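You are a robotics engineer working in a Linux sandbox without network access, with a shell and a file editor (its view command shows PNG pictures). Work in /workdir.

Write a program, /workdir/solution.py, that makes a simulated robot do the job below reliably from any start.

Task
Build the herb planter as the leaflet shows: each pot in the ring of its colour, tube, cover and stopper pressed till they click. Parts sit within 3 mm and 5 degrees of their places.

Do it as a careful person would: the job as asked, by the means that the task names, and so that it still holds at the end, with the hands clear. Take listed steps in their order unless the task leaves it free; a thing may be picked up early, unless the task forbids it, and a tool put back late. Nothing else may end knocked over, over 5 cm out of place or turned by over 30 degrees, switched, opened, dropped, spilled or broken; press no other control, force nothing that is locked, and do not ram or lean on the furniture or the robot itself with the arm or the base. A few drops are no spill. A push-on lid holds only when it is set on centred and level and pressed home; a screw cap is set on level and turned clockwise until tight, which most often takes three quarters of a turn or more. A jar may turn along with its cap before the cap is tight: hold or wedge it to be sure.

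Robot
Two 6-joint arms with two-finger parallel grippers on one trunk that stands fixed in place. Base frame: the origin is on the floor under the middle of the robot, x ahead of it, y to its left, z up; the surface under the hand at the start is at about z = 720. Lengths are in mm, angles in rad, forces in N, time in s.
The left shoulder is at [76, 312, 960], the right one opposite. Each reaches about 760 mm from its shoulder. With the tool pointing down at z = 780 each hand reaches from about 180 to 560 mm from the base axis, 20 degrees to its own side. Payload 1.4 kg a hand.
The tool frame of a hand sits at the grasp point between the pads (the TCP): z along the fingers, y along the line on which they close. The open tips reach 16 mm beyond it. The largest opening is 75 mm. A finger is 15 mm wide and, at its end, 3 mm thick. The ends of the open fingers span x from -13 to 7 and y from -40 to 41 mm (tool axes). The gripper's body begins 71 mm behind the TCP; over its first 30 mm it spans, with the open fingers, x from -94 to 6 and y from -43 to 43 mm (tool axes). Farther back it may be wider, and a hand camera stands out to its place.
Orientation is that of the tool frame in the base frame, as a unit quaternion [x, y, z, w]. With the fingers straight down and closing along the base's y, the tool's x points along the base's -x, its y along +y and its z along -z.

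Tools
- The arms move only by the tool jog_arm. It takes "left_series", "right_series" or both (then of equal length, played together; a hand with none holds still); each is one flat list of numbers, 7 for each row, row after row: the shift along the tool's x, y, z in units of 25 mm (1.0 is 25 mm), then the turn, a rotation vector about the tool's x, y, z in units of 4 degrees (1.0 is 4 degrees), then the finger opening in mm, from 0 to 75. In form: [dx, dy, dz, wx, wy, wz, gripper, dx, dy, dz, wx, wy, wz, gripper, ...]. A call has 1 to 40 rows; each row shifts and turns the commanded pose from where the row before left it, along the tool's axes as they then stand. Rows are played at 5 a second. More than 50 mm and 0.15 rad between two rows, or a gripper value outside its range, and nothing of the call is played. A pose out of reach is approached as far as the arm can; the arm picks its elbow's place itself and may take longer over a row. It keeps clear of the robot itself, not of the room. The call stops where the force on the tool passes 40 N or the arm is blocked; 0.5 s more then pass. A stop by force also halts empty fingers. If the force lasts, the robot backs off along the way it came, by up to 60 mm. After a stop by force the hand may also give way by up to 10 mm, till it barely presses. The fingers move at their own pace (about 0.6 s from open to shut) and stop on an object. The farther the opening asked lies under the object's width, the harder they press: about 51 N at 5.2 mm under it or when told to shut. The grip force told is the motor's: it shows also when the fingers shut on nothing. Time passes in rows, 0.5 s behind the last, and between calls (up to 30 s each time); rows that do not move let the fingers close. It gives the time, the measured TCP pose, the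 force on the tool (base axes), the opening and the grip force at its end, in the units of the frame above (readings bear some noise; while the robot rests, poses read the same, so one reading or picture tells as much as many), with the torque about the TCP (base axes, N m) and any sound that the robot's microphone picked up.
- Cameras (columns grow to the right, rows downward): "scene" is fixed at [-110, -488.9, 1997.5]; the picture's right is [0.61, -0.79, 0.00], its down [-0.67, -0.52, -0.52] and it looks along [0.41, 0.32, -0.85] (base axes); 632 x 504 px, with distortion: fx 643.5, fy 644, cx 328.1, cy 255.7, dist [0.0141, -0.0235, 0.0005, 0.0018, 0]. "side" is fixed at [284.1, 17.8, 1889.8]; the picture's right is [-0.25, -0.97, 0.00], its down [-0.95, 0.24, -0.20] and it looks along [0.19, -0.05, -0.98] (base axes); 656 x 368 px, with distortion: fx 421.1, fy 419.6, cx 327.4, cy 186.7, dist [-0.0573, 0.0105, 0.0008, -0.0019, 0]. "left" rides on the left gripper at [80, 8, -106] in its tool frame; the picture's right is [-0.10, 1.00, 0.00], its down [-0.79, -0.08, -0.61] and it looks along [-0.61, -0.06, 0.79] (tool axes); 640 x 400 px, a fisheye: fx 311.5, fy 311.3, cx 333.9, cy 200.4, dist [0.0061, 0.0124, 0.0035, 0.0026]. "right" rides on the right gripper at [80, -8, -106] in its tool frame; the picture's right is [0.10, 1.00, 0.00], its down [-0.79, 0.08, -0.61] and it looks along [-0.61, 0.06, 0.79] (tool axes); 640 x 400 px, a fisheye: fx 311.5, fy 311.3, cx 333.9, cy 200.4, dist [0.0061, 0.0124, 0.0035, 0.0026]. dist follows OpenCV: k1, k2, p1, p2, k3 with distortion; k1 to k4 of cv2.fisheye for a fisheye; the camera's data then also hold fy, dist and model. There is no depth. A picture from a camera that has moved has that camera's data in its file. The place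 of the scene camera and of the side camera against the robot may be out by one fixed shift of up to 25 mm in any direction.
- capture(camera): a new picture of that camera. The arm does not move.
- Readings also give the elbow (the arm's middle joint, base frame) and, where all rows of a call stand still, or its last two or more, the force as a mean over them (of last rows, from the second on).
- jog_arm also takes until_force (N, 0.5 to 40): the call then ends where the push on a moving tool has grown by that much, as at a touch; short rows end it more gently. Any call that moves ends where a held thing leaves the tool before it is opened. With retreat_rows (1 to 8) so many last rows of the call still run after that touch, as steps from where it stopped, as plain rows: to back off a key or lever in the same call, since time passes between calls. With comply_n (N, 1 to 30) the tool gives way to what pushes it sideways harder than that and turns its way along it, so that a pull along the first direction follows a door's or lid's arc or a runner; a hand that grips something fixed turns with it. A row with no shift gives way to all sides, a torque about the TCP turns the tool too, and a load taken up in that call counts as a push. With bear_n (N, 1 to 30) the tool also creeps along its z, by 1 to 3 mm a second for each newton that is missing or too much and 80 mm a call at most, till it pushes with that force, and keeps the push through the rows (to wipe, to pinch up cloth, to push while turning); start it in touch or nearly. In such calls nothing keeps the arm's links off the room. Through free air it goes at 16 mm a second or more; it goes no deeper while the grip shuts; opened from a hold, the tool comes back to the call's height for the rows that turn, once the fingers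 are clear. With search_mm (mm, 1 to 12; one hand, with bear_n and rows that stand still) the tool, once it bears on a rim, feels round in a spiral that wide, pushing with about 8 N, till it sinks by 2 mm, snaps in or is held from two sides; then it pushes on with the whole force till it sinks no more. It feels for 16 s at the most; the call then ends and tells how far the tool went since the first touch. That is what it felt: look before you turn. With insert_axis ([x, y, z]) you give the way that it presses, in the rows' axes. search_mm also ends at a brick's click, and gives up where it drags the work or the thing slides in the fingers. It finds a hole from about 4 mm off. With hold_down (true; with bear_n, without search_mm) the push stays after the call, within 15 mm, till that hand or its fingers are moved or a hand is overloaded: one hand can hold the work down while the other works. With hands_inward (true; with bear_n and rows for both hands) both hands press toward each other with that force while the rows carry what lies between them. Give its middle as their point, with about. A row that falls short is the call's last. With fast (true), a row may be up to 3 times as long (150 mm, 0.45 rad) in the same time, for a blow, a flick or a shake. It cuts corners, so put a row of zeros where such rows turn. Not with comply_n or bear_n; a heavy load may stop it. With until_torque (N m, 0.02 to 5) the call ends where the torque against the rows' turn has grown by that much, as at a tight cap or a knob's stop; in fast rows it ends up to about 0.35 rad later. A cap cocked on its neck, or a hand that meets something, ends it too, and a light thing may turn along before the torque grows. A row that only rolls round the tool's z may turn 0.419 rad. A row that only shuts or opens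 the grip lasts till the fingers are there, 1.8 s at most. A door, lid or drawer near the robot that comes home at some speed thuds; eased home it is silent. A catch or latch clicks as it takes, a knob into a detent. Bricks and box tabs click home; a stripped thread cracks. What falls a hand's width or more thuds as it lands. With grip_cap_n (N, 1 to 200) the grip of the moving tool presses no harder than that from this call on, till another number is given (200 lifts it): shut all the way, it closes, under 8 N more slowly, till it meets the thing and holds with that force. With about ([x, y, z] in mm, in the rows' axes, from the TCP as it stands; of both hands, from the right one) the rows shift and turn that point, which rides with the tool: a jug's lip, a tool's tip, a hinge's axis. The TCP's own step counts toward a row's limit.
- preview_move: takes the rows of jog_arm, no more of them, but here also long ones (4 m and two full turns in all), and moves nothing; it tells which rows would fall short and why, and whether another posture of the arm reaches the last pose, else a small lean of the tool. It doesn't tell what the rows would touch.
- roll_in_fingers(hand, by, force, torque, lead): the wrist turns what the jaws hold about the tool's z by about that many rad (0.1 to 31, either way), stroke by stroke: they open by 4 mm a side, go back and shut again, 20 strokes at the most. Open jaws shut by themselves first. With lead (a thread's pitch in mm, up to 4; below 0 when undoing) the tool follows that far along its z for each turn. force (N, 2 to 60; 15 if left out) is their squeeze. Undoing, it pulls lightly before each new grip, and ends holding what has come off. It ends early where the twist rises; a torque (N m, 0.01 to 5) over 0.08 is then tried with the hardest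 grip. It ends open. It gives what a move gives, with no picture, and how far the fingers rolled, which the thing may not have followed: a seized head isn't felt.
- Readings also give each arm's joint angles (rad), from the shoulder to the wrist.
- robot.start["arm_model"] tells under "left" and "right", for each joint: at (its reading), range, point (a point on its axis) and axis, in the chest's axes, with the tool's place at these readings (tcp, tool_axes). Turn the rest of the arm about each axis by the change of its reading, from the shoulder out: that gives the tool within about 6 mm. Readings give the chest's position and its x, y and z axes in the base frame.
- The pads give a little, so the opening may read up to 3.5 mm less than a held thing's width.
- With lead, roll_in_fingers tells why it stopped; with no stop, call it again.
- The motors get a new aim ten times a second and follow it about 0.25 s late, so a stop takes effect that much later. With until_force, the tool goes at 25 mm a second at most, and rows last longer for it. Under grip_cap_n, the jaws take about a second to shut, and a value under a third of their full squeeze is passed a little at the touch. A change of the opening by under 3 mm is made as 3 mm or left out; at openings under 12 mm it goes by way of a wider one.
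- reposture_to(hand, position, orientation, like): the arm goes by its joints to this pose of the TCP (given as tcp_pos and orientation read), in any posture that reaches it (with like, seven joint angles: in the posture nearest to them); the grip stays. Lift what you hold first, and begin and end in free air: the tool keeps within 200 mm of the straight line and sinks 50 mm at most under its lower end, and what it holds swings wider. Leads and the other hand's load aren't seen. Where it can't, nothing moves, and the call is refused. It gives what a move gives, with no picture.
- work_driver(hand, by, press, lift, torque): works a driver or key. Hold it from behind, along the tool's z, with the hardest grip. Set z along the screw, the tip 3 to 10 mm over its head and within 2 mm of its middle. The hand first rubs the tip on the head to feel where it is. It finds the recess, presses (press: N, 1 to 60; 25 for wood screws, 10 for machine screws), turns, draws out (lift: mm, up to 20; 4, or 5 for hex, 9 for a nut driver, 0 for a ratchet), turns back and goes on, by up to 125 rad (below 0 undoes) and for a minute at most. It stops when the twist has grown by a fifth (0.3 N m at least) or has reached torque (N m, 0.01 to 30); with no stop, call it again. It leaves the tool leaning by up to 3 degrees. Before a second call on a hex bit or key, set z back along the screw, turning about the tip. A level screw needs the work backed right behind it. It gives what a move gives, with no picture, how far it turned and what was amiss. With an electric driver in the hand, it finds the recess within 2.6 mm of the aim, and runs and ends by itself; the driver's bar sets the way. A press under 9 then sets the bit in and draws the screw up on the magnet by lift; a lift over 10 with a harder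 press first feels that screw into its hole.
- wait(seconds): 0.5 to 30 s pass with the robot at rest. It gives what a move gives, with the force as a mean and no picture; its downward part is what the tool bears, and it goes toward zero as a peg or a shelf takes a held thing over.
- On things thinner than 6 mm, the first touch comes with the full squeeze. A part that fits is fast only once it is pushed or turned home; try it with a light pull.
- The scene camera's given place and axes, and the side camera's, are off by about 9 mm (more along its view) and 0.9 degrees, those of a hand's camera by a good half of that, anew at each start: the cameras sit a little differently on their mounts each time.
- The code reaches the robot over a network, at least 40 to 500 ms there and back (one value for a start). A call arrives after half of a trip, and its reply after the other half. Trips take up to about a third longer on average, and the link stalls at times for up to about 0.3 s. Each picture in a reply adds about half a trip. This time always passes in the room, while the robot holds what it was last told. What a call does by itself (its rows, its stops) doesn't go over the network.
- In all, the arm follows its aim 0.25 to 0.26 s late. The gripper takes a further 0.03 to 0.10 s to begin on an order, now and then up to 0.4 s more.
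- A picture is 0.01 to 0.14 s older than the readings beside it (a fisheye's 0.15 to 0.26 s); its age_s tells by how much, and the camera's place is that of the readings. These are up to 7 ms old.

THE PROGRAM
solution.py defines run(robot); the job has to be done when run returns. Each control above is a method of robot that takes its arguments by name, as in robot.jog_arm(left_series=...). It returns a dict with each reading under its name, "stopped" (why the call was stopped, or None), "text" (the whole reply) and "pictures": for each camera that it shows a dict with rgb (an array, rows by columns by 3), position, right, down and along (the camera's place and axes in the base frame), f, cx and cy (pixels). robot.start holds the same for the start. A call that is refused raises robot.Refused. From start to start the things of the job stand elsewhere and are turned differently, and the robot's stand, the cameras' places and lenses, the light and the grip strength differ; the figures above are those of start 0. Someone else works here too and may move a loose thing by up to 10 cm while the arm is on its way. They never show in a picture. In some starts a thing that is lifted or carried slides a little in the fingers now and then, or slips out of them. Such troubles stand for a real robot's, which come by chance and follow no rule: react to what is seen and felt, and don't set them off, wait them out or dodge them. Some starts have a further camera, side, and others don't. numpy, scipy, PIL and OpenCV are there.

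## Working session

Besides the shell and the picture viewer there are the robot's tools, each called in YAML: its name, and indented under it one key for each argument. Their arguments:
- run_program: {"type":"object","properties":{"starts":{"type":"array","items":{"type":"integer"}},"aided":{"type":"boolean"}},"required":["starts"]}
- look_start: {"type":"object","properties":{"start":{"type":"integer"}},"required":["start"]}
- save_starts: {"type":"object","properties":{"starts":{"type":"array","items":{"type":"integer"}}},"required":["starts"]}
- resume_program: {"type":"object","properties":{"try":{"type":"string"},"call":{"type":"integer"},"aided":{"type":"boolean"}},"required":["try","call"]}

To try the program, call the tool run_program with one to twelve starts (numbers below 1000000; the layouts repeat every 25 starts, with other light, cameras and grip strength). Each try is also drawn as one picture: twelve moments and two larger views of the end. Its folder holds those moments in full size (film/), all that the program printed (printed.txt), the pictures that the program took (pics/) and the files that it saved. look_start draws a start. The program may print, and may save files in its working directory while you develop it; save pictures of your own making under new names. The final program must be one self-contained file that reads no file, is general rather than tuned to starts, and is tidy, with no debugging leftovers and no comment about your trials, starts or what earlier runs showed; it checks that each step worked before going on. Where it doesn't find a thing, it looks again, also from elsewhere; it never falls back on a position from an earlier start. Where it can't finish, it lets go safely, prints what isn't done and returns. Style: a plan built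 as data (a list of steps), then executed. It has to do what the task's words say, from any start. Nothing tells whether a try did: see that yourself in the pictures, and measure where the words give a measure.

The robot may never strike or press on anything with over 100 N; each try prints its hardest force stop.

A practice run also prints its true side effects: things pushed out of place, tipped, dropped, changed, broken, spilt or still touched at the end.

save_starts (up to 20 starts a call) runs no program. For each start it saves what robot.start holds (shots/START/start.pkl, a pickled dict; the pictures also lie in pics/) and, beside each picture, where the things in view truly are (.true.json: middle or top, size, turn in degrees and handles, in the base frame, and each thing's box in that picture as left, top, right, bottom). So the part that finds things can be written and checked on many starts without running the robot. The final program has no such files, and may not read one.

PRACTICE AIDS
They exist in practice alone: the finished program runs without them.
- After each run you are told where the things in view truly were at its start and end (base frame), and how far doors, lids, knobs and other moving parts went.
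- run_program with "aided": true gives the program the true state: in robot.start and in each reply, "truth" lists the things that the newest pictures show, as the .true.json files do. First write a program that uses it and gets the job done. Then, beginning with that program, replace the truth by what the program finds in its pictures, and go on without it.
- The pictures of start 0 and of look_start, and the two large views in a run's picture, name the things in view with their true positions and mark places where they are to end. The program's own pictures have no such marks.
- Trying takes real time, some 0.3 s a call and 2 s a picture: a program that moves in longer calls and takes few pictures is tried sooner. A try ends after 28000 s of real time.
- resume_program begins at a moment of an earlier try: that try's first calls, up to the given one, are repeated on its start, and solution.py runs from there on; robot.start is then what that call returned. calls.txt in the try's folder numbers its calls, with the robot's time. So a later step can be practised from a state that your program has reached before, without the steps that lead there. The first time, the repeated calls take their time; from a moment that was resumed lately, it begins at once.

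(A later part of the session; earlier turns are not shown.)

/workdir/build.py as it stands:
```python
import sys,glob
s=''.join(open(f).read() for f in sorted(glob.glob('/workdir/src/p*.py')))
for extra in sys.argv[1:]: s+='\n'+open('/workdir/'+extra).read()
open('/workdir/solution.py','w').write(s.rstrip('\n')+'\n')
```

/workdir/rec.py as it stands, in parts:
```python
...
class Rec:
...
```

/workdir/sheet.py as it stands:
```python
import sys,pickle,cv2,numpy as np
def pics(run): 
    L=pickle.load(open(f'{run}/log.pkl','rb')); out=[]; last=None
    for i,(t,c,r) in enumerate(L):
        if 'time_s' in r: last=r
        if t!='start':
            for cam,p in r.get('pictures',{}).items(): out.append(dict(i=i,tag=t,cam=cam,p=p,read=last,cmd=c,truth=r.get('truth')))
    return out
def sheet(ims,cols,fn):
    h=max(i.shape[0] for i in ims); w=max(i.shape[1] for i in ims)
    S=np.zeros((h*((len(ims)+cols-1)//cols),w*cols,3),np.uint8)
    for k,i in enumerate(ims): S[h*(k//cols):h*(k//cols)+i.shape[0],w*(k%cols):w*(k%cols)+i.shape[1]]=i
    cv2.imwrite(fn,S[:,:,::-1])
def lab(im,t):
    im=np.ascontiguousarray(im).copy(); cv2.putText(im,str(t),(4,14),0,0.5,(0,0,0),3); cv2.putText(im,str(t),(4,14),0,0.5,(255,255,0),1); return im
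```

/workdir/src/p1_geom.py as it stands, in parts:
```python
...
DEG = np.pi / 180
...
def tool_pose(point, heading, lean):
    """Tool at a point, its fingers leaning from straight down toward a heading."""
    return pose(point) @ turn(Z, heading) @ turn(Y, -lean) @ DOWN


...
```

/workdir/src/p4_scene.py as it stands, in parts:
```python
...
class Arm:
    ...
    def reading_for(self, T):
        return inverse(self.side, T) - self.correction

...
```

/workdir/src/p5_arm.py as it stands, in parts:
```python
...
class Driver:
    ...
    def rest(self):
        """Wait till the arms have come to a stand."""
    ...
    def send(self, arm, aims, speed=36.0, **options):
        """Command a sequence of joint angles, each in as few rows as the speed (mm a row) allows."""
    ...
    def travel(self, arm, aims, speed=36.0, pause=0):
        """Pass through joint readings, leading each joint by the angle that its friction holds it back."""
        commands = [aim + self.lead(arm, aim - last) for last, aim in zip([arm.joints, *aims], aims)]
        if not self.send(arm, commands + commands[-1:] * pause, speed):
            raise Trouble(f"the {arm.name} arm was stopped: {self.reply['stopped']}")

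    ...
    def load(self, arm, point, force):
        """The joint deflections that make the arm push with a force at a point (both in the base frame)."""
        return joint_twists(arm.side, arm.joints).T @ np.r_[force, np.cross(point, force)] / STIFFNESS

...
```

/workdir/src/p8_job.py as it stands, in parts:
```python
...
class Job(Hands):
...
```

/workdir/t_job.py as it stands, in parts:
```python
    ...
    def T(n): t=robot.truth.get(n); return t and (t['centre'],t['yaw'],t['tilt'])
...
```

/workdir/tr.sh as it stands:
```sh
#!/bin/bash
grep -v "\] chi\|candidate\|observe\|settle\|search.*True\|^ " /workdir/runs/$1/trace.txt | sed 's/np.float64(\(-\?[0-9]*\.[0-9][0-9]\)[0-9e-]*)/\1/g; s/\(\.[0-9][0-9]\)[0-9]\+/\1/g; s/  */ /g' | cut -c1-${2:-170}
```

View /workdir/start0/pics/000_scene.png

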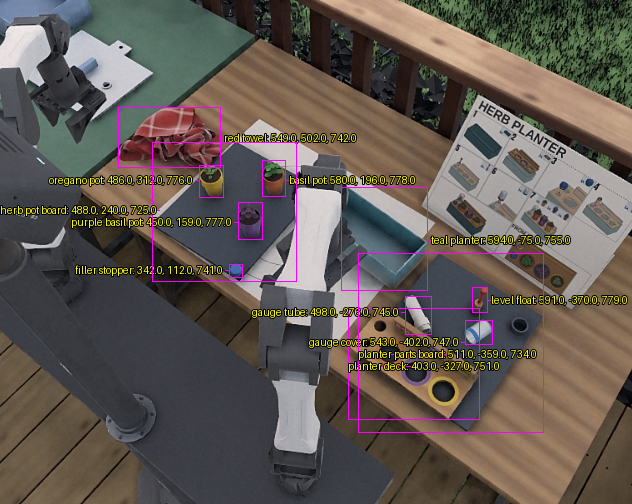

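View /workdir/runs/016_start0/film.png

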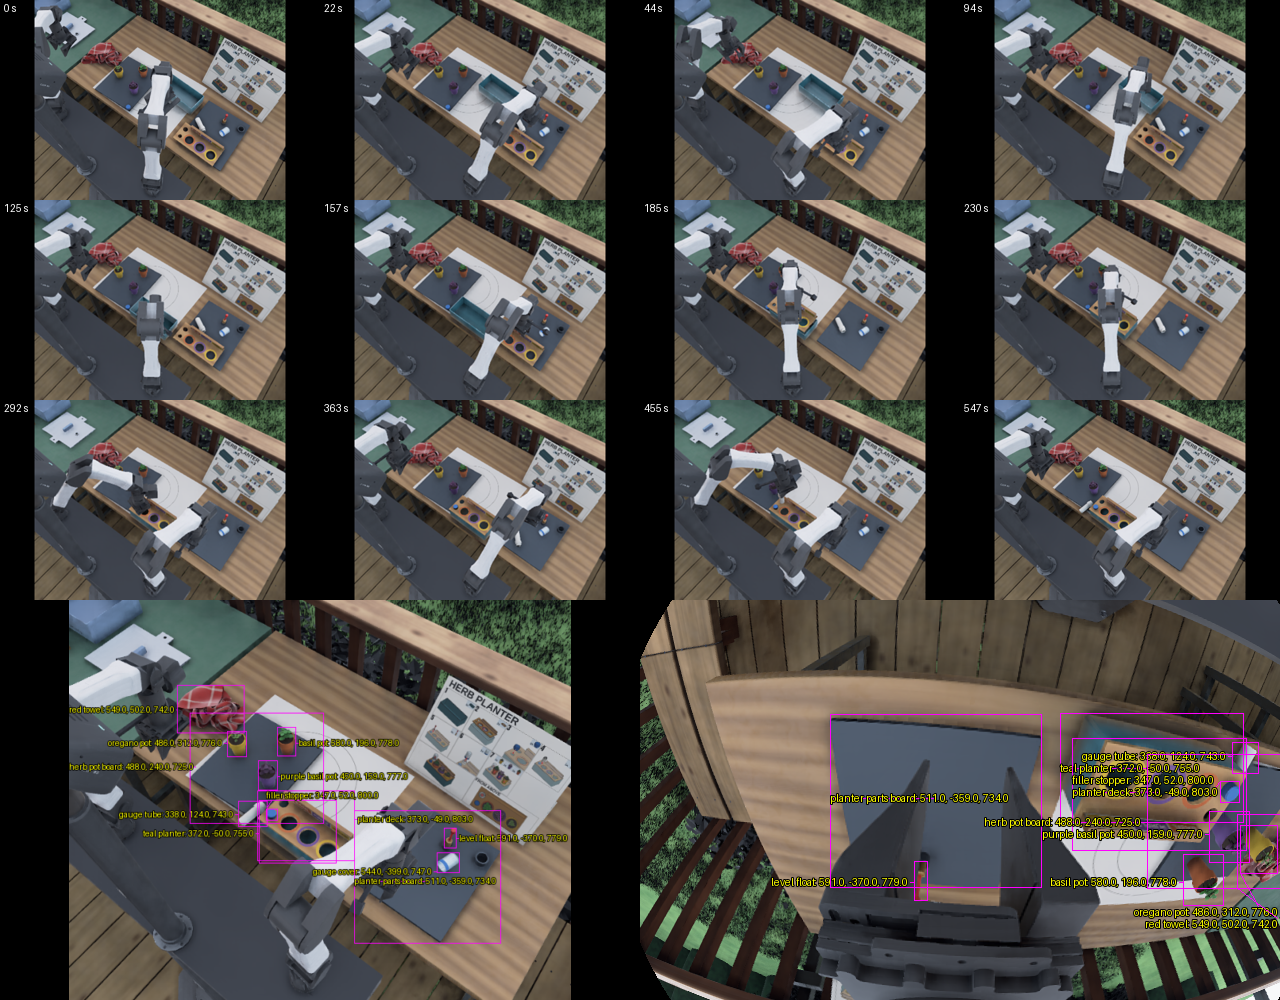

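```bash
cd /workdir && ./tr.sh 016_start0 220 | tail -50; grep -n "settle" runs/016_start0/trace.txt | tail -40 | cut -c1-170; ls runs/016_start0; head -5 runs/016_start0/calls.txt
```

```text
[217] before release stopper (0.30, -0.15, 0.00)
[221] released stopper (0.24, -0.05, 0.00)
[221] DONE stopper
[230] option right 1.98 [-0.98 0. -0.21 9.96 0. 38.65] 3.05
[230] option right 1.88 [-0.98 0. -0.21 9.96 0. 25.65] 3.08
[230] option right 1.86 [-0.91 0. -0.41 8.98 0. 40.64] 0.61
[230] option right 1.78 [-0.98 0. -0.21 9.96 0. 49.65] 2.45
[230] option right 1.78 [-1. 0. -0. 10.5 0. 36.5] 3.19
[230] option right 1.71 [-0.91 0. -0.41 8.98 0. 27.64] 3.02
[230] fetch tube right 0.02 [ -0.56 -0.81 -0.17 -0.82 0.57 0. 0.1 0.14 -0.99 505. -281.83 754.04]
[234] TROUBLE tube the tube is not before the fingers
[248] option right 1.98 [-0.98 0. -0.21 9.96 0. 38.65] 3.06
[248] option right 1.9 [-1. 0. -0. 10.5 0. 36.5] 3.19
[248] option right 1.88 [-0.98 0. -0.21 9.96 0. 25.65] 3.09
[248] option right 1.86 [-0.91 0. -0.41 8.98 0. 40.64] 0.62
[248] option right 1.8 [-1. 0. -0. 10.5 0. 23.5] 3.23
[248] option right 1.78 [-0.98 0. -0.21 9.96 0. 49.65] 2.46
[248] fetch tube right 0.09 [ -0.77 -0.64 0.04 -0.64 0.77 -0. -0.03 -0.03 -1. 431.1 -310.98 757.02]
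[266] take miss tube [ 0.02 -0.04 -0.8 ]
[267] gripped 24.8 50.8
[270] in hand tube True [ 0.94 -0.18 0.16 -0.01 0. 0. ]
[270] meeting 3.20 [ -0.29 0.5 0.82 0.87 0.5 0. -0.41 0.71 -0.57 350. 70. 910. ] [ -0.5 -0.85 0.17 -0.79 0.37 -0.49 0.35 -0.38 -0.85 332.18 96.23 941.39]
[274] in hand tube True [ 0.6 -0.17 0.13 -0.01 0.01 -0. ]
[287] take miss tube [ 0.02 -1.71 -1.08]
[288] gripped 30.1 50.8
[294] in hand tube True [-0.12 0.1 1.2 0. -0. 0. ]
[301] in hand tube True [-0.18 0.1 0.63 0. 0.01 0. ]
[309] hover tube 1.60 1.91 0.11
[313] hover tube 1.75 1.24 0.24
[323] hover tube 3.63 1.44 0.49
[334] hover tube 2.21 1.41 0.24
[336] entered tube (1.30, 61.21, 0.00) [4.1, -1.8, 5.9]
[338] lowered tube (3.72, 59.32, 0.04) [-2.2, 1.9, 28.6]
[339] press 10 (2.14, 53.62, 0.02) [-4.0, 2.5, 36.1] None []
[341] press 18 (5.58, 62.06, 0.05) [-0.2, 1.9, 0.6] None []
[343] press 26 (4.67, 61.55, 0.04) [-0.2, 0.5, 1.2] None []
[345] press 33 (4.74, 61.57, 0.04) [0.1, -0.4, 1.5] None []
[348] before release tube (4.35, 60.86, 0.04)
[353] released tube (4.34, 60.85, 0.04)
[353] DONE tube
[362] option right 1.57 [ 0.41 0. -0.91 -5.64 0. 100.98] None
[362] option right 1.41 [ 0.53 0. -0.85 -6.84 0. 100.11] None
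[362] option right 1.25 [ 0.64 0. -0.77 -7.9 0. 99.08] None
[362] option right 1.09 [ 0.74 0. -0.67 -8.81 0. 97.91] None
[362] TROUBLE float there is no way to grip the float
[373] option right 1.57 [ 0.41 0. -0.91 -5.64 0. 100.98] None
[373] option right 1.42 [ 0.53 0. -0.85 -6.84 0. 100.11] None
[373] option right 1.26 [ 0.64 0. -0.77 -7.9 0. 99.08] None
[373] option right 1.1 [ 0.74 0. -0.67 -8.81 0. 97.91] None
[373] TROUBLE float there is no way to grip the float
308:[104] settle right [-0.03  0.02  0.14 -0.13  0.14 -0.06] [-0.73  0.59 -0.81]
332:[119] settle right [ 0.23  0.07  0.14  0.15 -0.1   0.23] [-2.16 -0.08 -0.88]
333:[121] settle right [ 0.28  0.07  0.03  0.26 -0.45 -0.06] [-1.86 -0.34 -0.43]
334:[123] settle right [ 0.23  0.07  0.03  0.15 -0.33 -0.06] [-1.43 -0.04 -0.56]
335:[125] settle right [-0.    0.07  0.03  0.15  0.18 -0.18] [-1.6   0.16 -0.56]
339:[129] settle right [-0.43  0.01 -0.26  0.18  0.02  0.02] [ 2.19 -1.89  0.94]
340:[131] settle right [-0.2   0.01 -0.15  0.18 -0.26 -0.09] [ 1.18 -1.65  0.55]
341:[133] settle right [-0.03  0.01 -0.15 -0.11 -0.15 -0.21] [1.17 0.51 0.23]
342:[135] settle right [-0.03  0.01 -0.15 -0.11 -0.15 -0.21] [1.17 0.51 0.23]
346:[140] settle right [-0.05  0.04 -0.8   0.84 -0.08 -0.15] [ 0.61 -0.02  3.17]
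347:[142] settle right [ 0.01 -0.36 -0.17  0.16 -0.08 -0.15] [0.88 0.74 3.08]
348:[144] settle right [ 0.01 -0.36  0.63 -0.59 -0.14 -0.32] [ 0.    0.11 -0.31]
385:[172] settle left [-0.11 -0.28 -0.32  0.19 -0.08 -0.04] [ 1.99 -1.82  2.63]
386:[174] settle left [ 0.12 -0.28 -0.32  0.08 -0.2  -0.56] [ 2.72 -1.05  2.74]
387:[176] settle left [ 0.29  0.41 -0.09  0.19 -0.08 -0.56] [-0.85  2.23 -2.02]
388:[178] settle left [-0.11 -0.39 -0.09 -0.32 -0.08  0.02] [ 3.   -2.14  2.61]
395:[182] settle left [-0.32 -0.09  0.26  0.01 -0.18  0.23] [-2.75 -1.32 -0.23]
396:[184] settle left [-0.21 -0.09 -0.14  0.47  0.16  0.23] [-1.   -0.16  0.68]
422:[199] settle left [-0.05  0.13  0.15  0.48  0.13  0.13] [-2.87  2.46 -1.31]
423:[201] settle left [-0.05 -0.05  0.32 -0.32  0.13 -0.04] [-0.76  0.1  -1.22]
424:[203] settle left [-0.05 -0.28  0.32 -0.5   0.13 -0.04] [ 0.19 -0.96  0.15]
425:[205] settle left [-0.17 -0.28  0.04  0.31  0.02 -0.04] [-2.01 -0.5   1.38]
517:[259] settle right [ 0.14 -0.01  0.56 -0.99 -0.01 -0.15] [ 0.4   1.04 -2.2 ]
518:[261] settle right [-0.03 -0.01  0.33 -0.07  0.22 -0.27] [-2.14  0.61 -0.98]
519:[263] settle right [ 0.08 -0.01 -0.59  0.5  -0.07 -0.27] [1.81 0.69 2.18]
520:[265] settle right [ 0.08 -0.01 -0.19  0.22  0.11 -0.27] [0.22 1.16 0.77]
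558:[284] settle left [ 0.56 -0.2   0.18 -0.51 -0.41 -0.26] [1.96 1.37 1.4 ]
559:[286] settle left [-0.07  0.2  -0.62  0.69  0.11 -0.38] [ 0.07 -0.26  0.94]
593:[304] settle left [0.06 0.2  0.17 0.06 0.17 0.18] [-1.13  2.08 -2.41]
594:[306] settle left [ 0.01  0.2   0.12  0.06  0.06 -0.05] [-1.29  1.31 -2.18]
595:[308] settle left [ 0.01 -0.14  0.    0.06 -0.06 -0.05] [-0.22 -0.07  0.75]
606:[312] settle left [-0.01 -0.01 -0.3   0.24  0.25  0.23] [0.61 0.15 1.15]
617:[316] settle left [-0.12 -0.11  0.23 -0.38 -0.08 -0.12] [-0.14 -1.54 -0.36]
618:[318] settle left [ 0.11 -0.34  0.46 -0.21 -0.37 -0.35] [-1.26  0.05  0.33]
619:[320] settle left [ 0.11 -0.34  0.18 -0.38  0.15 -0.24] [2.12 0.09 1.4 ]
620:[322] settle left [ 0.23  0.   -0.23 -0.21 -0.14 -0.52] [ 2.47 -0.36  0.63]
632:[326] settle left [-0.18  0.22  0.19  0.06 -0.29 -0.02] [-3.61 -0.98 -2.57]
633:[328] settle left [-0.01  0.22 -0.73  1.04  0.23 -0.25] [-1.4   1.75  1.24]
634:[330] settle left [-0.07  0.22 -0.56  1.04 -0.11 -0.25] [-3.49  0.8   0.5 ]
635:[333] settle left [-0.07 -0.29  0.19  0.18 -0.29 -0.25] [-2.83 -0.82  0.87]
calls.pkl
calls.txt
film
film.png
pics
printed.txt
solution.py
trace.txt
tracks.pkl
1 2.0 s jog_arm
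2 3.8 s jog_arm
3 4.9 s wait
4 6.1 s wait
5 6.1 s capture
```

```bash
cd /workdir && sed -n 330,338p runs/016_start0/calls.txt; cat > t_s1.py <<'EOF'
def run(robot):
    np.set_printoptions(precision=2,suppress=True,linewidth=200)
    def show(t,r): print(t,r['time_s'],r['left_tcp_pos'],r['left_force'],r['stopped'],r.get('heard')); print('   ',[l for l in r['text'].split('\n') if not l.startswith(('left_','right_','chest','time'))])
    r=robot.wait(seconds=0.5); show('start',r)
    R=Rotation.from_quat(r['left_orientation']).as_matrix()
    axis=R.T@-Z; print(axis)
    r=robot.jog_arm(left_series=[0,0,0,0,0,0,0]*10,bear_n=8,search_mm=4,insert_axis=axis.tolist()); show('search',r)
    robot.capture(camera='left')
    r=robot.wait(seconds=0.5); show('wait',r)
    r=robot.jog_arm(left_series=[0,0,0,0,0,0,0]*10,bear_n=8,insert_axis=axis.tolist()); show('bear',r)
    robot.capture(camera='left')
    r=robot.wait(seconds=0.5); show('wait',r)
    r=robot.jog_arm(left_series=[0,0,0,0,0,0,0]*15,bear_n=25,insert_axis=axis.tolist()); show('bear',r)
    r=robot.wait(seconds=0.5); show('wait',r)
    robot.capture(camera='left')
EOF
python build.py t_s1.py
```

```text
330 481.4 s wait
331 483.2 s jog_arm
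332 484.5 s wait
333 485.6 s wait
334 485.7 s capture
335 487.2 s jog_arm
336 488.4 s wait
337 490.7 s jog_arm
338 491.9 s wait
```

resume_program:
  try: "016_start0"
  call: 333
  aided: true

```text
start 0: the program ran to its end; ended at 514 s after 10 calls; force stops 0; side effects: pl tube is still touched; picture: runs/017_start0/film.png
truly, at the start (base frame, mm): teal planter middle [594.0, -75.0, 755.0], turned -95.0 degrees; planter deck middle [403.0, -327.0, 751.0], turned -91.0 degrees; basil pot middle [580.0, 196.0, 778.0], turned 60.0 degrees; purple basil pot middle [450.0, 159.0, 777.0], turned -12.0 degrees; oregano pot middle [486.0, 312.0, 776.0], turned -16.0 degrees; level float middle [591.0, -370.0, 779.0], turned -90.0 degrees; gauge tube middle [498.0, -276.0, 745.0], turned -33.0 degrees; gauge cover middle [543.0, -402.0, 747.0], turned 162.0 degrees; filler stopper middle [342.0, 112.0, 741.0], turned 136.0 degrees; red towel middle [549.0, 502.0, 742.0], its own corners [[506.0, 397.0, 746.0], [638.0, 437.0, 723.0], [559.0, 464.0, 780.0], [450.0, 609.0, 723.0]], 19% lying open; planter parts board middle [511.0, -359.0, 734.0], turned -90.0 degrees; herb pot board middle [488.0, 240.0, 725.0], turned -88.0 degrees
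truly, at the end (base frame, mm): teal planter middle [372.0, -50.0, 755.0], turned -91.0 degrees; planter deck middle [373.0, -49.0, 803.0], turned -91.0 degrees; basil pot middle [580.0, 196.0, 778.0], turned 60.0 degrees; purple basil pot middle [450.0, 159.0, 777.0], turned -12.0 degrees; oregano pot middle [486.0, 312.0, 776.0], turned -16.0 degrees; level float middle [591.0, -370.0, 779.0], turned -90.0 degrees; gauge tube middle [399.0, 50.0, 840.0], turned 118.0 degrees; gauge cover middle [544.0, -399.0, 747.0], turned 71.0 degrees; filler stopper middle [347.0, 52.0, 800.0], turned -47.0 degrees; herb pot board middle [488.0, 240.0, 725.0], turned -88.0 degrees; planter parts board middle [511.0, -359.0, 734.0], turned -90.0 degrees
start 486.7 [399.7, 61.2, 877.9] [-0.3, -0.5, 2.0] None None
    []
[0.08 0.   1.  ]
search 504.2 [398.1, 59.1, 877.7] [1.5, -1.2, 9.0] None None
    ["left joints allow a turn about the tool's z of: [2.269, -1.92]", 'the left tool went since the first touch: [0.2, -0.3, 0.0]']
wait 505.4 [398.1, 59.1, 877.7] [2.1, -1.7, 9.6] None None
    []
bear 508.0 [398.1, 59.2, 877.7] [2.3, -1.8, 9.1] None None
    ["left joints allow a turn about the tool's z of: [2.269, -1.92]"]
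wait 509.1 [398.1, 59.2, 877.7] [2.2, -0.9, 9.6] None None
    []
bear 512.7 [397.0, 59.3, 876.0] [-2.5, 0.1, 24.2] None None
    ["left joints allow a turn about the tool's z of: [2.269, -1.92]"]
wait 513.7 [397.1, 59.3, 875.9] [-1.8, 1.8, 24.1] None None
    []
```

```bash
cd /workdir && sed -i 's/search_mm=4/search_mm=9/' t_s1.py && python build.py t_s1.py
```

```text
(no output)
```

resume_program:
  try: "016_start0"
  call: 333
  aided: true

```text
start 0: the program ran to its end; ended at 514 s after 10 calls; force stops 0; side effects: pl tube is still touched; picture: runs/018_start0/film.png
truly, at the start (base frame, mm): teal planter middle [594.0, -75.0, 755.0], turned -95.0 degrees; planter deck middle [403.0, -327.0, 751.0], turned -91.0 degrees; basil pot middle [580.0, 196.0, 778.0], turned 60.0 degrees; purple basil pot middle [450.0, 159.0, 777.0], turned -12.0 degrees; oregano pot middle [486.0, 312.0, 776.0], turned -16.0 degrees; level float middle [591.0, -370.0, 779.0], turned -90.0 degrees; gauge tube middle [498.0, -276.0, 745.0], turned -33.0 degrees; gauge cover middle [543.0, -402.0, 747.0], turned 162.0 degrees; filler stopper middle [342.0, 112.0, 741.0], turned 136.0 degrees; red towel middle [549.0, 502.0, 742.0], its own corners [[506.0, 397.0, 746.0], [638.0, 437.0, 723.0], [559.0, 464.0, 780.0], [450.0, 609.0, 723.0]], 19% lying open; planter parts board middle [511.0, -359.0, 734.0], turned -90.0 degrees; herb pot board middle [488.0, 240.0, 725.0], turned -88.0 degrees
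truly, at the end (base frame, mm): teal planter middle [372.0, -50.0, 755.0], turned -91.0 degrees; planter deck middle [373.0, -49.0, 803.0], turned -91.0 degrees; basil pot middle [580.0, 196.0, 778.0], turned 60.0 degrees; purple basil pot middle [450.0, 159.0, 777.0], turned -12.0 degrees; oregano pot middle [486.0, 312.0, 776.0], turned -16.0 degrees; level float middle [591.0, -370.0, 779.0], turned -90.0 degrees; gauge tube middle [398.0, 50.0, 840.0], turned 119.0 degrees; gauge cover middle [544.0, -399.0, 747.0], turned 71.0 degrees; filler stopper middle [347.0, 52.0, 800.0], turned -47.0 degrees; herb pot board middle [488.0, 240.0, 725.0], turned -88.0 degrees; planter parts board middle [511.0, -359.0, 734.0], turned -90.0 degrees
start 486.7 [399.7, 61.2, 877.9] [-0.3, -0.5, 2.0] None None
    []
[0.08 0.   1.  ]
search 504.2 [396.1, 56.8, 877.5] [2.2, -0.1, 9.6] None None
    ["left joints allow a turn about the tool's z of: [2.269, -1.92]", 'the left tool went since the first touch: [-1.2, -2.2, -0.2]']
wait 505.4 [396.1, 56.8, 877.5] [2.5, -0.7, 10.2] None None
    []
bear 507.9 [396.0, 56.8, 877.6] [2.7, -0.7, 8.9] None None
    ["left joints allow a turn about the tool's z of: [2.269, -1.92]"]
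wait 509.1 [396.0, 56.8, 877.6] [2.7, -0.4, 8.2] None None
    []
bear 512.6 [394.1, 57.3, 875.8] [-1.6, 3.3, 24.5] None None
    ["left joints allow a turn about the tool's z of: [2.269, -1.92]"]
wait 513.7 [394.1, 57.3, 875.8] [-1.7, 1.3, 24.5] None None
    []
```

```bash
cd /workdir && cat > t_s2.py <<'EOF'
def run(robot):
    robot=Rec(robot); J=Job(robot); arm=J.arms[1]; d=J.driver
    arm.grip=75.
    goal=arm.reading_for(tool_pose((399,60,880),-35*DEG,5*DEG))
    d.travel(arm,[goal]); d.rest()
    log=[]
    for j in range(5):
        for s in [1]*10+[-1]*20+[1]*20+[-1]*10:
            c=arm.command.copy(); c[j]+=s*(.12 if j==0 else .25)*DEG
            d.send(arm,[c,c]); log.append((j,c.copy(),arm.joints.copy()))
    _pk.dump(log,open('log.pkl','wb'))
EOF
python build.py rec.py t_s2.py
```

```text
(no output)
```

run_program:
  starts: [0]
  aided: true

```text
start 0: the program ran to its end; ended at 295 s after 303 calls; force stops 0; side effects: none; picture: runs/019_start0/film.png
truly, at the start (base frame, mm): teal planter middle [594.0, -75.0, 755.0], turned -95.0 degrees; planter deck middle [403.0, -327.0, 751.0], turned -91.0 degrees; basil pot middle [580.0, 196.0, 778.0], turned 60.0 degrees; purple basil pot middle [450.0, 159.0, 777.0], turned -12.0 degrees; oregano pot middle [486.0, 312.0, 776.0], turned -16.0 degrees; level float middle [591.0, -370.0, 779.0], turned -90.0 degrees; gauge tube middle [498.0, -276.0, 745.0], turned -33.0 degrees; gauge cover middle [543.0, -402.0, 747.0], turned 162.0 degrees; filler stopper middle [342.0, 112.0, 741.0], turned 136.0 degrees; red towel middle [549.0, 502.0, 742.0], its own corners [[506.0, 397.0, 746.0], [638.0, 437.0, 723.0], [559.0, 464.0, 780.0], [450.0, 609.0, 723.0]], 19%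 lying open; planter parts board middle [511.0, -359.0, 734.0], turned -90.0 degrees; herb pot board middle [488.0, 240.0, 725.0], turned -88.0 degrees
truly, at the end (base frame, mm): teal planter middle [594.0, -75.0, 755.0], turned -95.0 degrees; planter deck middle [403.0, -327.0, 751.0], turned -91.0 degrees; basil pot middle [580.0, 196.0, 778.0], turned 60.0 degrees; purple basil pot middle [450.0, 159.0, 777.0], turned -12.0 degrees; oregano pot middle [486.0, 312.0, 776.0], turned -16.0 degrees; level float middle [591.0, -370.0, 779.0], turned -90.0 degrees; gauge tube middle [498.0, -276.0, 745.0], turned -33.0 degrees; gauge cover middle [543.0, -402.0, 747.0], turned 162.0 degrees; filler stopper middle [342.0, 112.0, 741.0], turned 136.0 degrees; herb pot board middle [488.0, 240.0, 725.0], turned -88.0 degrees; planter parts board middle [511.0, -359.0, 734.0], turned -90.0 degrees
```

```bash
cd /workdir; python -c "import matplotlib; print(matplotlib.__version__)"; ls runs | tail -2
```

```text
018_start0
019_start0Traceback (most recent call last):
  File "<string>", line 1, in <module>
    import matplotlib; print(matplotlib.__version__)
    ^^^^^^^^^^^^^^^^^
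ModuleNotFoundError: No module named 'matplotlib'
```

```bash
cd /workdir; cat > st.py <<'EOF'
from lib import *
L=pickle.load(open('runs/019_start0/log.pkl','rb'))
for j in range(5):
    c=np.degrees([l[1][j] for l in L if l[0]==j]); q=np.degrees([l[2] for l in L if l[0]==j])
    print('joint',j+1); print(' '.join('%.2f'%v for v in c-q[:,j])); print('  q',' '.join('%.2f'%v for v in q[:,j]-q[0,j])); print('  others ptp',np.ptp(q,axis=0))
EOF
python st.py
```

```text
joint 1
0.09 0.21 0.33 0.40 0.29 0.41 0.35 0.36 0.37 0.31 0.19 0.07 0.01 -0.11 -0.23 -0.23 -0.24 -0.36 -0.48 -0.49 -0.43 -0.44 -0.44 -0.39 -0.28 -0.40 -0.47 -0.36 -0.36 -0.48 -0.36 -0.24 -0.12 -0.00 0.00 0.12 0.13 0.13 0.25 0.37 0.44 0.33 0.45 0.40 0.40 0.41 0.24 0.36 0.37 0.08 -0.04 -0.04 -0.16 -0.17 -0.29 -0.35 -0.47 -0.36 -0.48 -0.49
  q 0.00 0.00 0.00 0.06 0.29 0.29 0.46 0.57 0.69 0.86 0.86 0.86 0.80 0.80 0.80 0.69 0.57 0.57 0.57 0.46 0.29 0.17 0.06 -0.11 -0.34 -0.34 -0.40 -0.63 -0.74 -0.74 -0.74 -0.74 -0.74 -0.74 -0.63 -0.63 -0.52 -0.40 -0.40 -0.40 -0.34 -0.11 -0.11 0.06 0.17 0.29 0.57 0.57 0.69 1.09 1.09 0.97 0.97 0.86 0.86 0.80 0.80 0.57 0.57 0.46
  others ptp [1.83 0.34 0.4  0.29 0.11 0.23]
joint 2
0.83 0.96 1.21 1.06 1.31 1.16 1.01 1.26 1.22 1.19 0.82 0.57 0.44 0.07 -0.06 -0.31 -0.56 -0.81 -0.95 -1.31 -1.45 -1.53 -1.78 -1.74 -1.65 -1.72 -1.74 -1.71 -1.79 -1.92 -1.44 -1.14 -0.94 -0.69 -0.44 -0.19 0.06 0.31 0.44 0.69 0.94 0.96 0.93 1.01 0.91 1.16 1.35 0.80 0.82 1.07 0.71 0.46 0.32 0.07 -0.18 -0.43 -0.68 -0.93 -1.18 -1.31
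  q 0.00 0.11 0.11 0.52 0.52 0.92 1.32 1.32 1.60 1.89 2.01 2.01 1.89 2.01 1.89 1.89 1.89 1.89 1.78 1.89 1.78 1.60 1.60 1.32 0.97 0.80 0.57 0.29 0.11 0.00 -0.23 -0.29 -0.23 -0.23 -0.23 -0.23 -0.23 -0.23 -0.11 -0.11 -0.11 0.11 0.40 0.57 0.92 0.92 0.97 1.78 2.01 2.01 2.12 2.12 2.01 2.01 2.01 2.01 2.01 2.01 2.01 1.89
  others ptp [0.4  2.41 0.52 0.4  0.23 0.  ]
joint 3
0.31 0.56 0.81 1.01 0.74 0.76 1.01 1.20 1.34 1.19 0.94 0.80 0.44 0.30 0.05 -0.14 -0.45 -0.70 -0.49 -0.74 -0.65 -0.84 -0.86 -0.71 -0.96 -0.69 -0.88 -0.91 -0.87 -0.72 -0.58 -0.22 -0.08 0.17 0.36 0.67 0.75 0.31 0.56 0.81 0.31 0.56 0.64 0.89 1.03 0.47 0.61 0.86 1.11 0.96 0.71 0.46 0.32 -0.04 -0.18 -0.43 -0.05 -0.41 -0.55 -0.74
  q 0.00 0.00 0.00 0.06 0.57 0.80 0.80 0.86 0.97 1.38 1.38 1.26 1.38 1.26 1.26 1.20 1.26 1.26 0.80 0.80 0.46 0.40 0.17 -0.23 -0.23 -0.74 -0.80 -1.03 -1.32 -1.72 -1.60 -1.72 -1.60 -1.60 -1.55 -1.60 -1.43 -0.74 -0.74 -0.74 0.00 0.00 0.17 0.17 0.29 1.09 1.20 1.20 1.20 1.60 1.60 1.60 1.49 1.60 1.49 1.49 0.86 0.97 0.86 0.80
  others ptp [0.11 0.52 3.32 0.11 0.11 0.11]
joint 4
-0.03 0.34 0.47 0.84 0.80 0.53 0.56 0.81 0.60 0.62 0.25 0.00 -0.25 -0.50 -0.75 -0.77 -1.02 -0.87 -1.23 -1.19 -1.22 -1.18 -1.20 -1.05 -0.84 -1.15 -0.71 -1.07 -0.64 -0.77 -0.52 -0.27 -0.02 0.23 0.48 0.61 0.86 0.25 0.50 0.41 0.66 0.74 0.87 0.44 0.69 0.71 0.90 0.52 0.77 0.33 -0.03 -0.17 -0.42 -0.67 -0.92 -1.17 -1.02 -1.27 -0.83 -1.08
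  q 0.00 -0.11 0.00 -0.11 0.17 0.69 0.92 0.92 1.38 1.60 1.72 1.72 1.72 1.72 1.72 1.49 1.49 1.09 1.20 0.92 0.69 0.40 0.17 -0.23 -0.69 -0.63 -1.32 -1.20 -1.89 -2.01 -2.01 -2.01 -2.01 -2.01 -2.01 -1.89 -1.89 -1.03 -1.03 -0.69 -0.69 -0.52 -0.40 0.29 0.29 0.52 0.57 1.20 1.20 1.89 2.01 1.89 1.89 1.89 1.89 1.89 1.49 1.49 0.80 0.80
  others ptp [0.17 0.29 0.8  4.01 0.11 0.11]
joint 5
0.33 0.58 0.77 0.39 0.64 0.89 0.45 0.59 0.84 0.52 0.27 0.02 -0.12 -0.37 -0.45 -0.70 -0.66 -0.68 -0.76 -0.78 -0.74 -0.71 -0.73 -0.81 -0.77 -0.90 -0.93 -0.89 -0.97 -0.87 -0.45 -0.32 -0.07 0.18 0.38 0.40 0.65 0.61 0.63 0.60 0.56 0.58 0.66 0.79 0.87 0.89 0.63 0.70 0.73 0.63 0.38 0.19 -0.06 -0.31 -0.45 -0.70 -0.95 -0.51 -0.76 -1.01
  q 0.00 0.00 0.06 0.69 0.69 0.69 1.38 1.49 1.49 2.06 2.06 2.06 1.95 1.95 1.78 1.78 1.49 1.26 1.09 0.86 0.57 0.29 0.06 -0.11 -0.40 -0.52 -0.74 -1.03 -1.20 -1.55 -1.72 -1.60 -1.60 -1.60 -1.55 -1.32 -1.32 -1.03 -0.80 -0.52 -0.23 0.00 0.17 0.29 0.46 0.69 1.20 1.38 1.60 1.95 1.95 1.89 1.89 1.89 1.78 1.78 1.78 1.09 1.09 1.09
  others ptp [0.17 0.23 0.23 0.69 3.78 0.  ]
```

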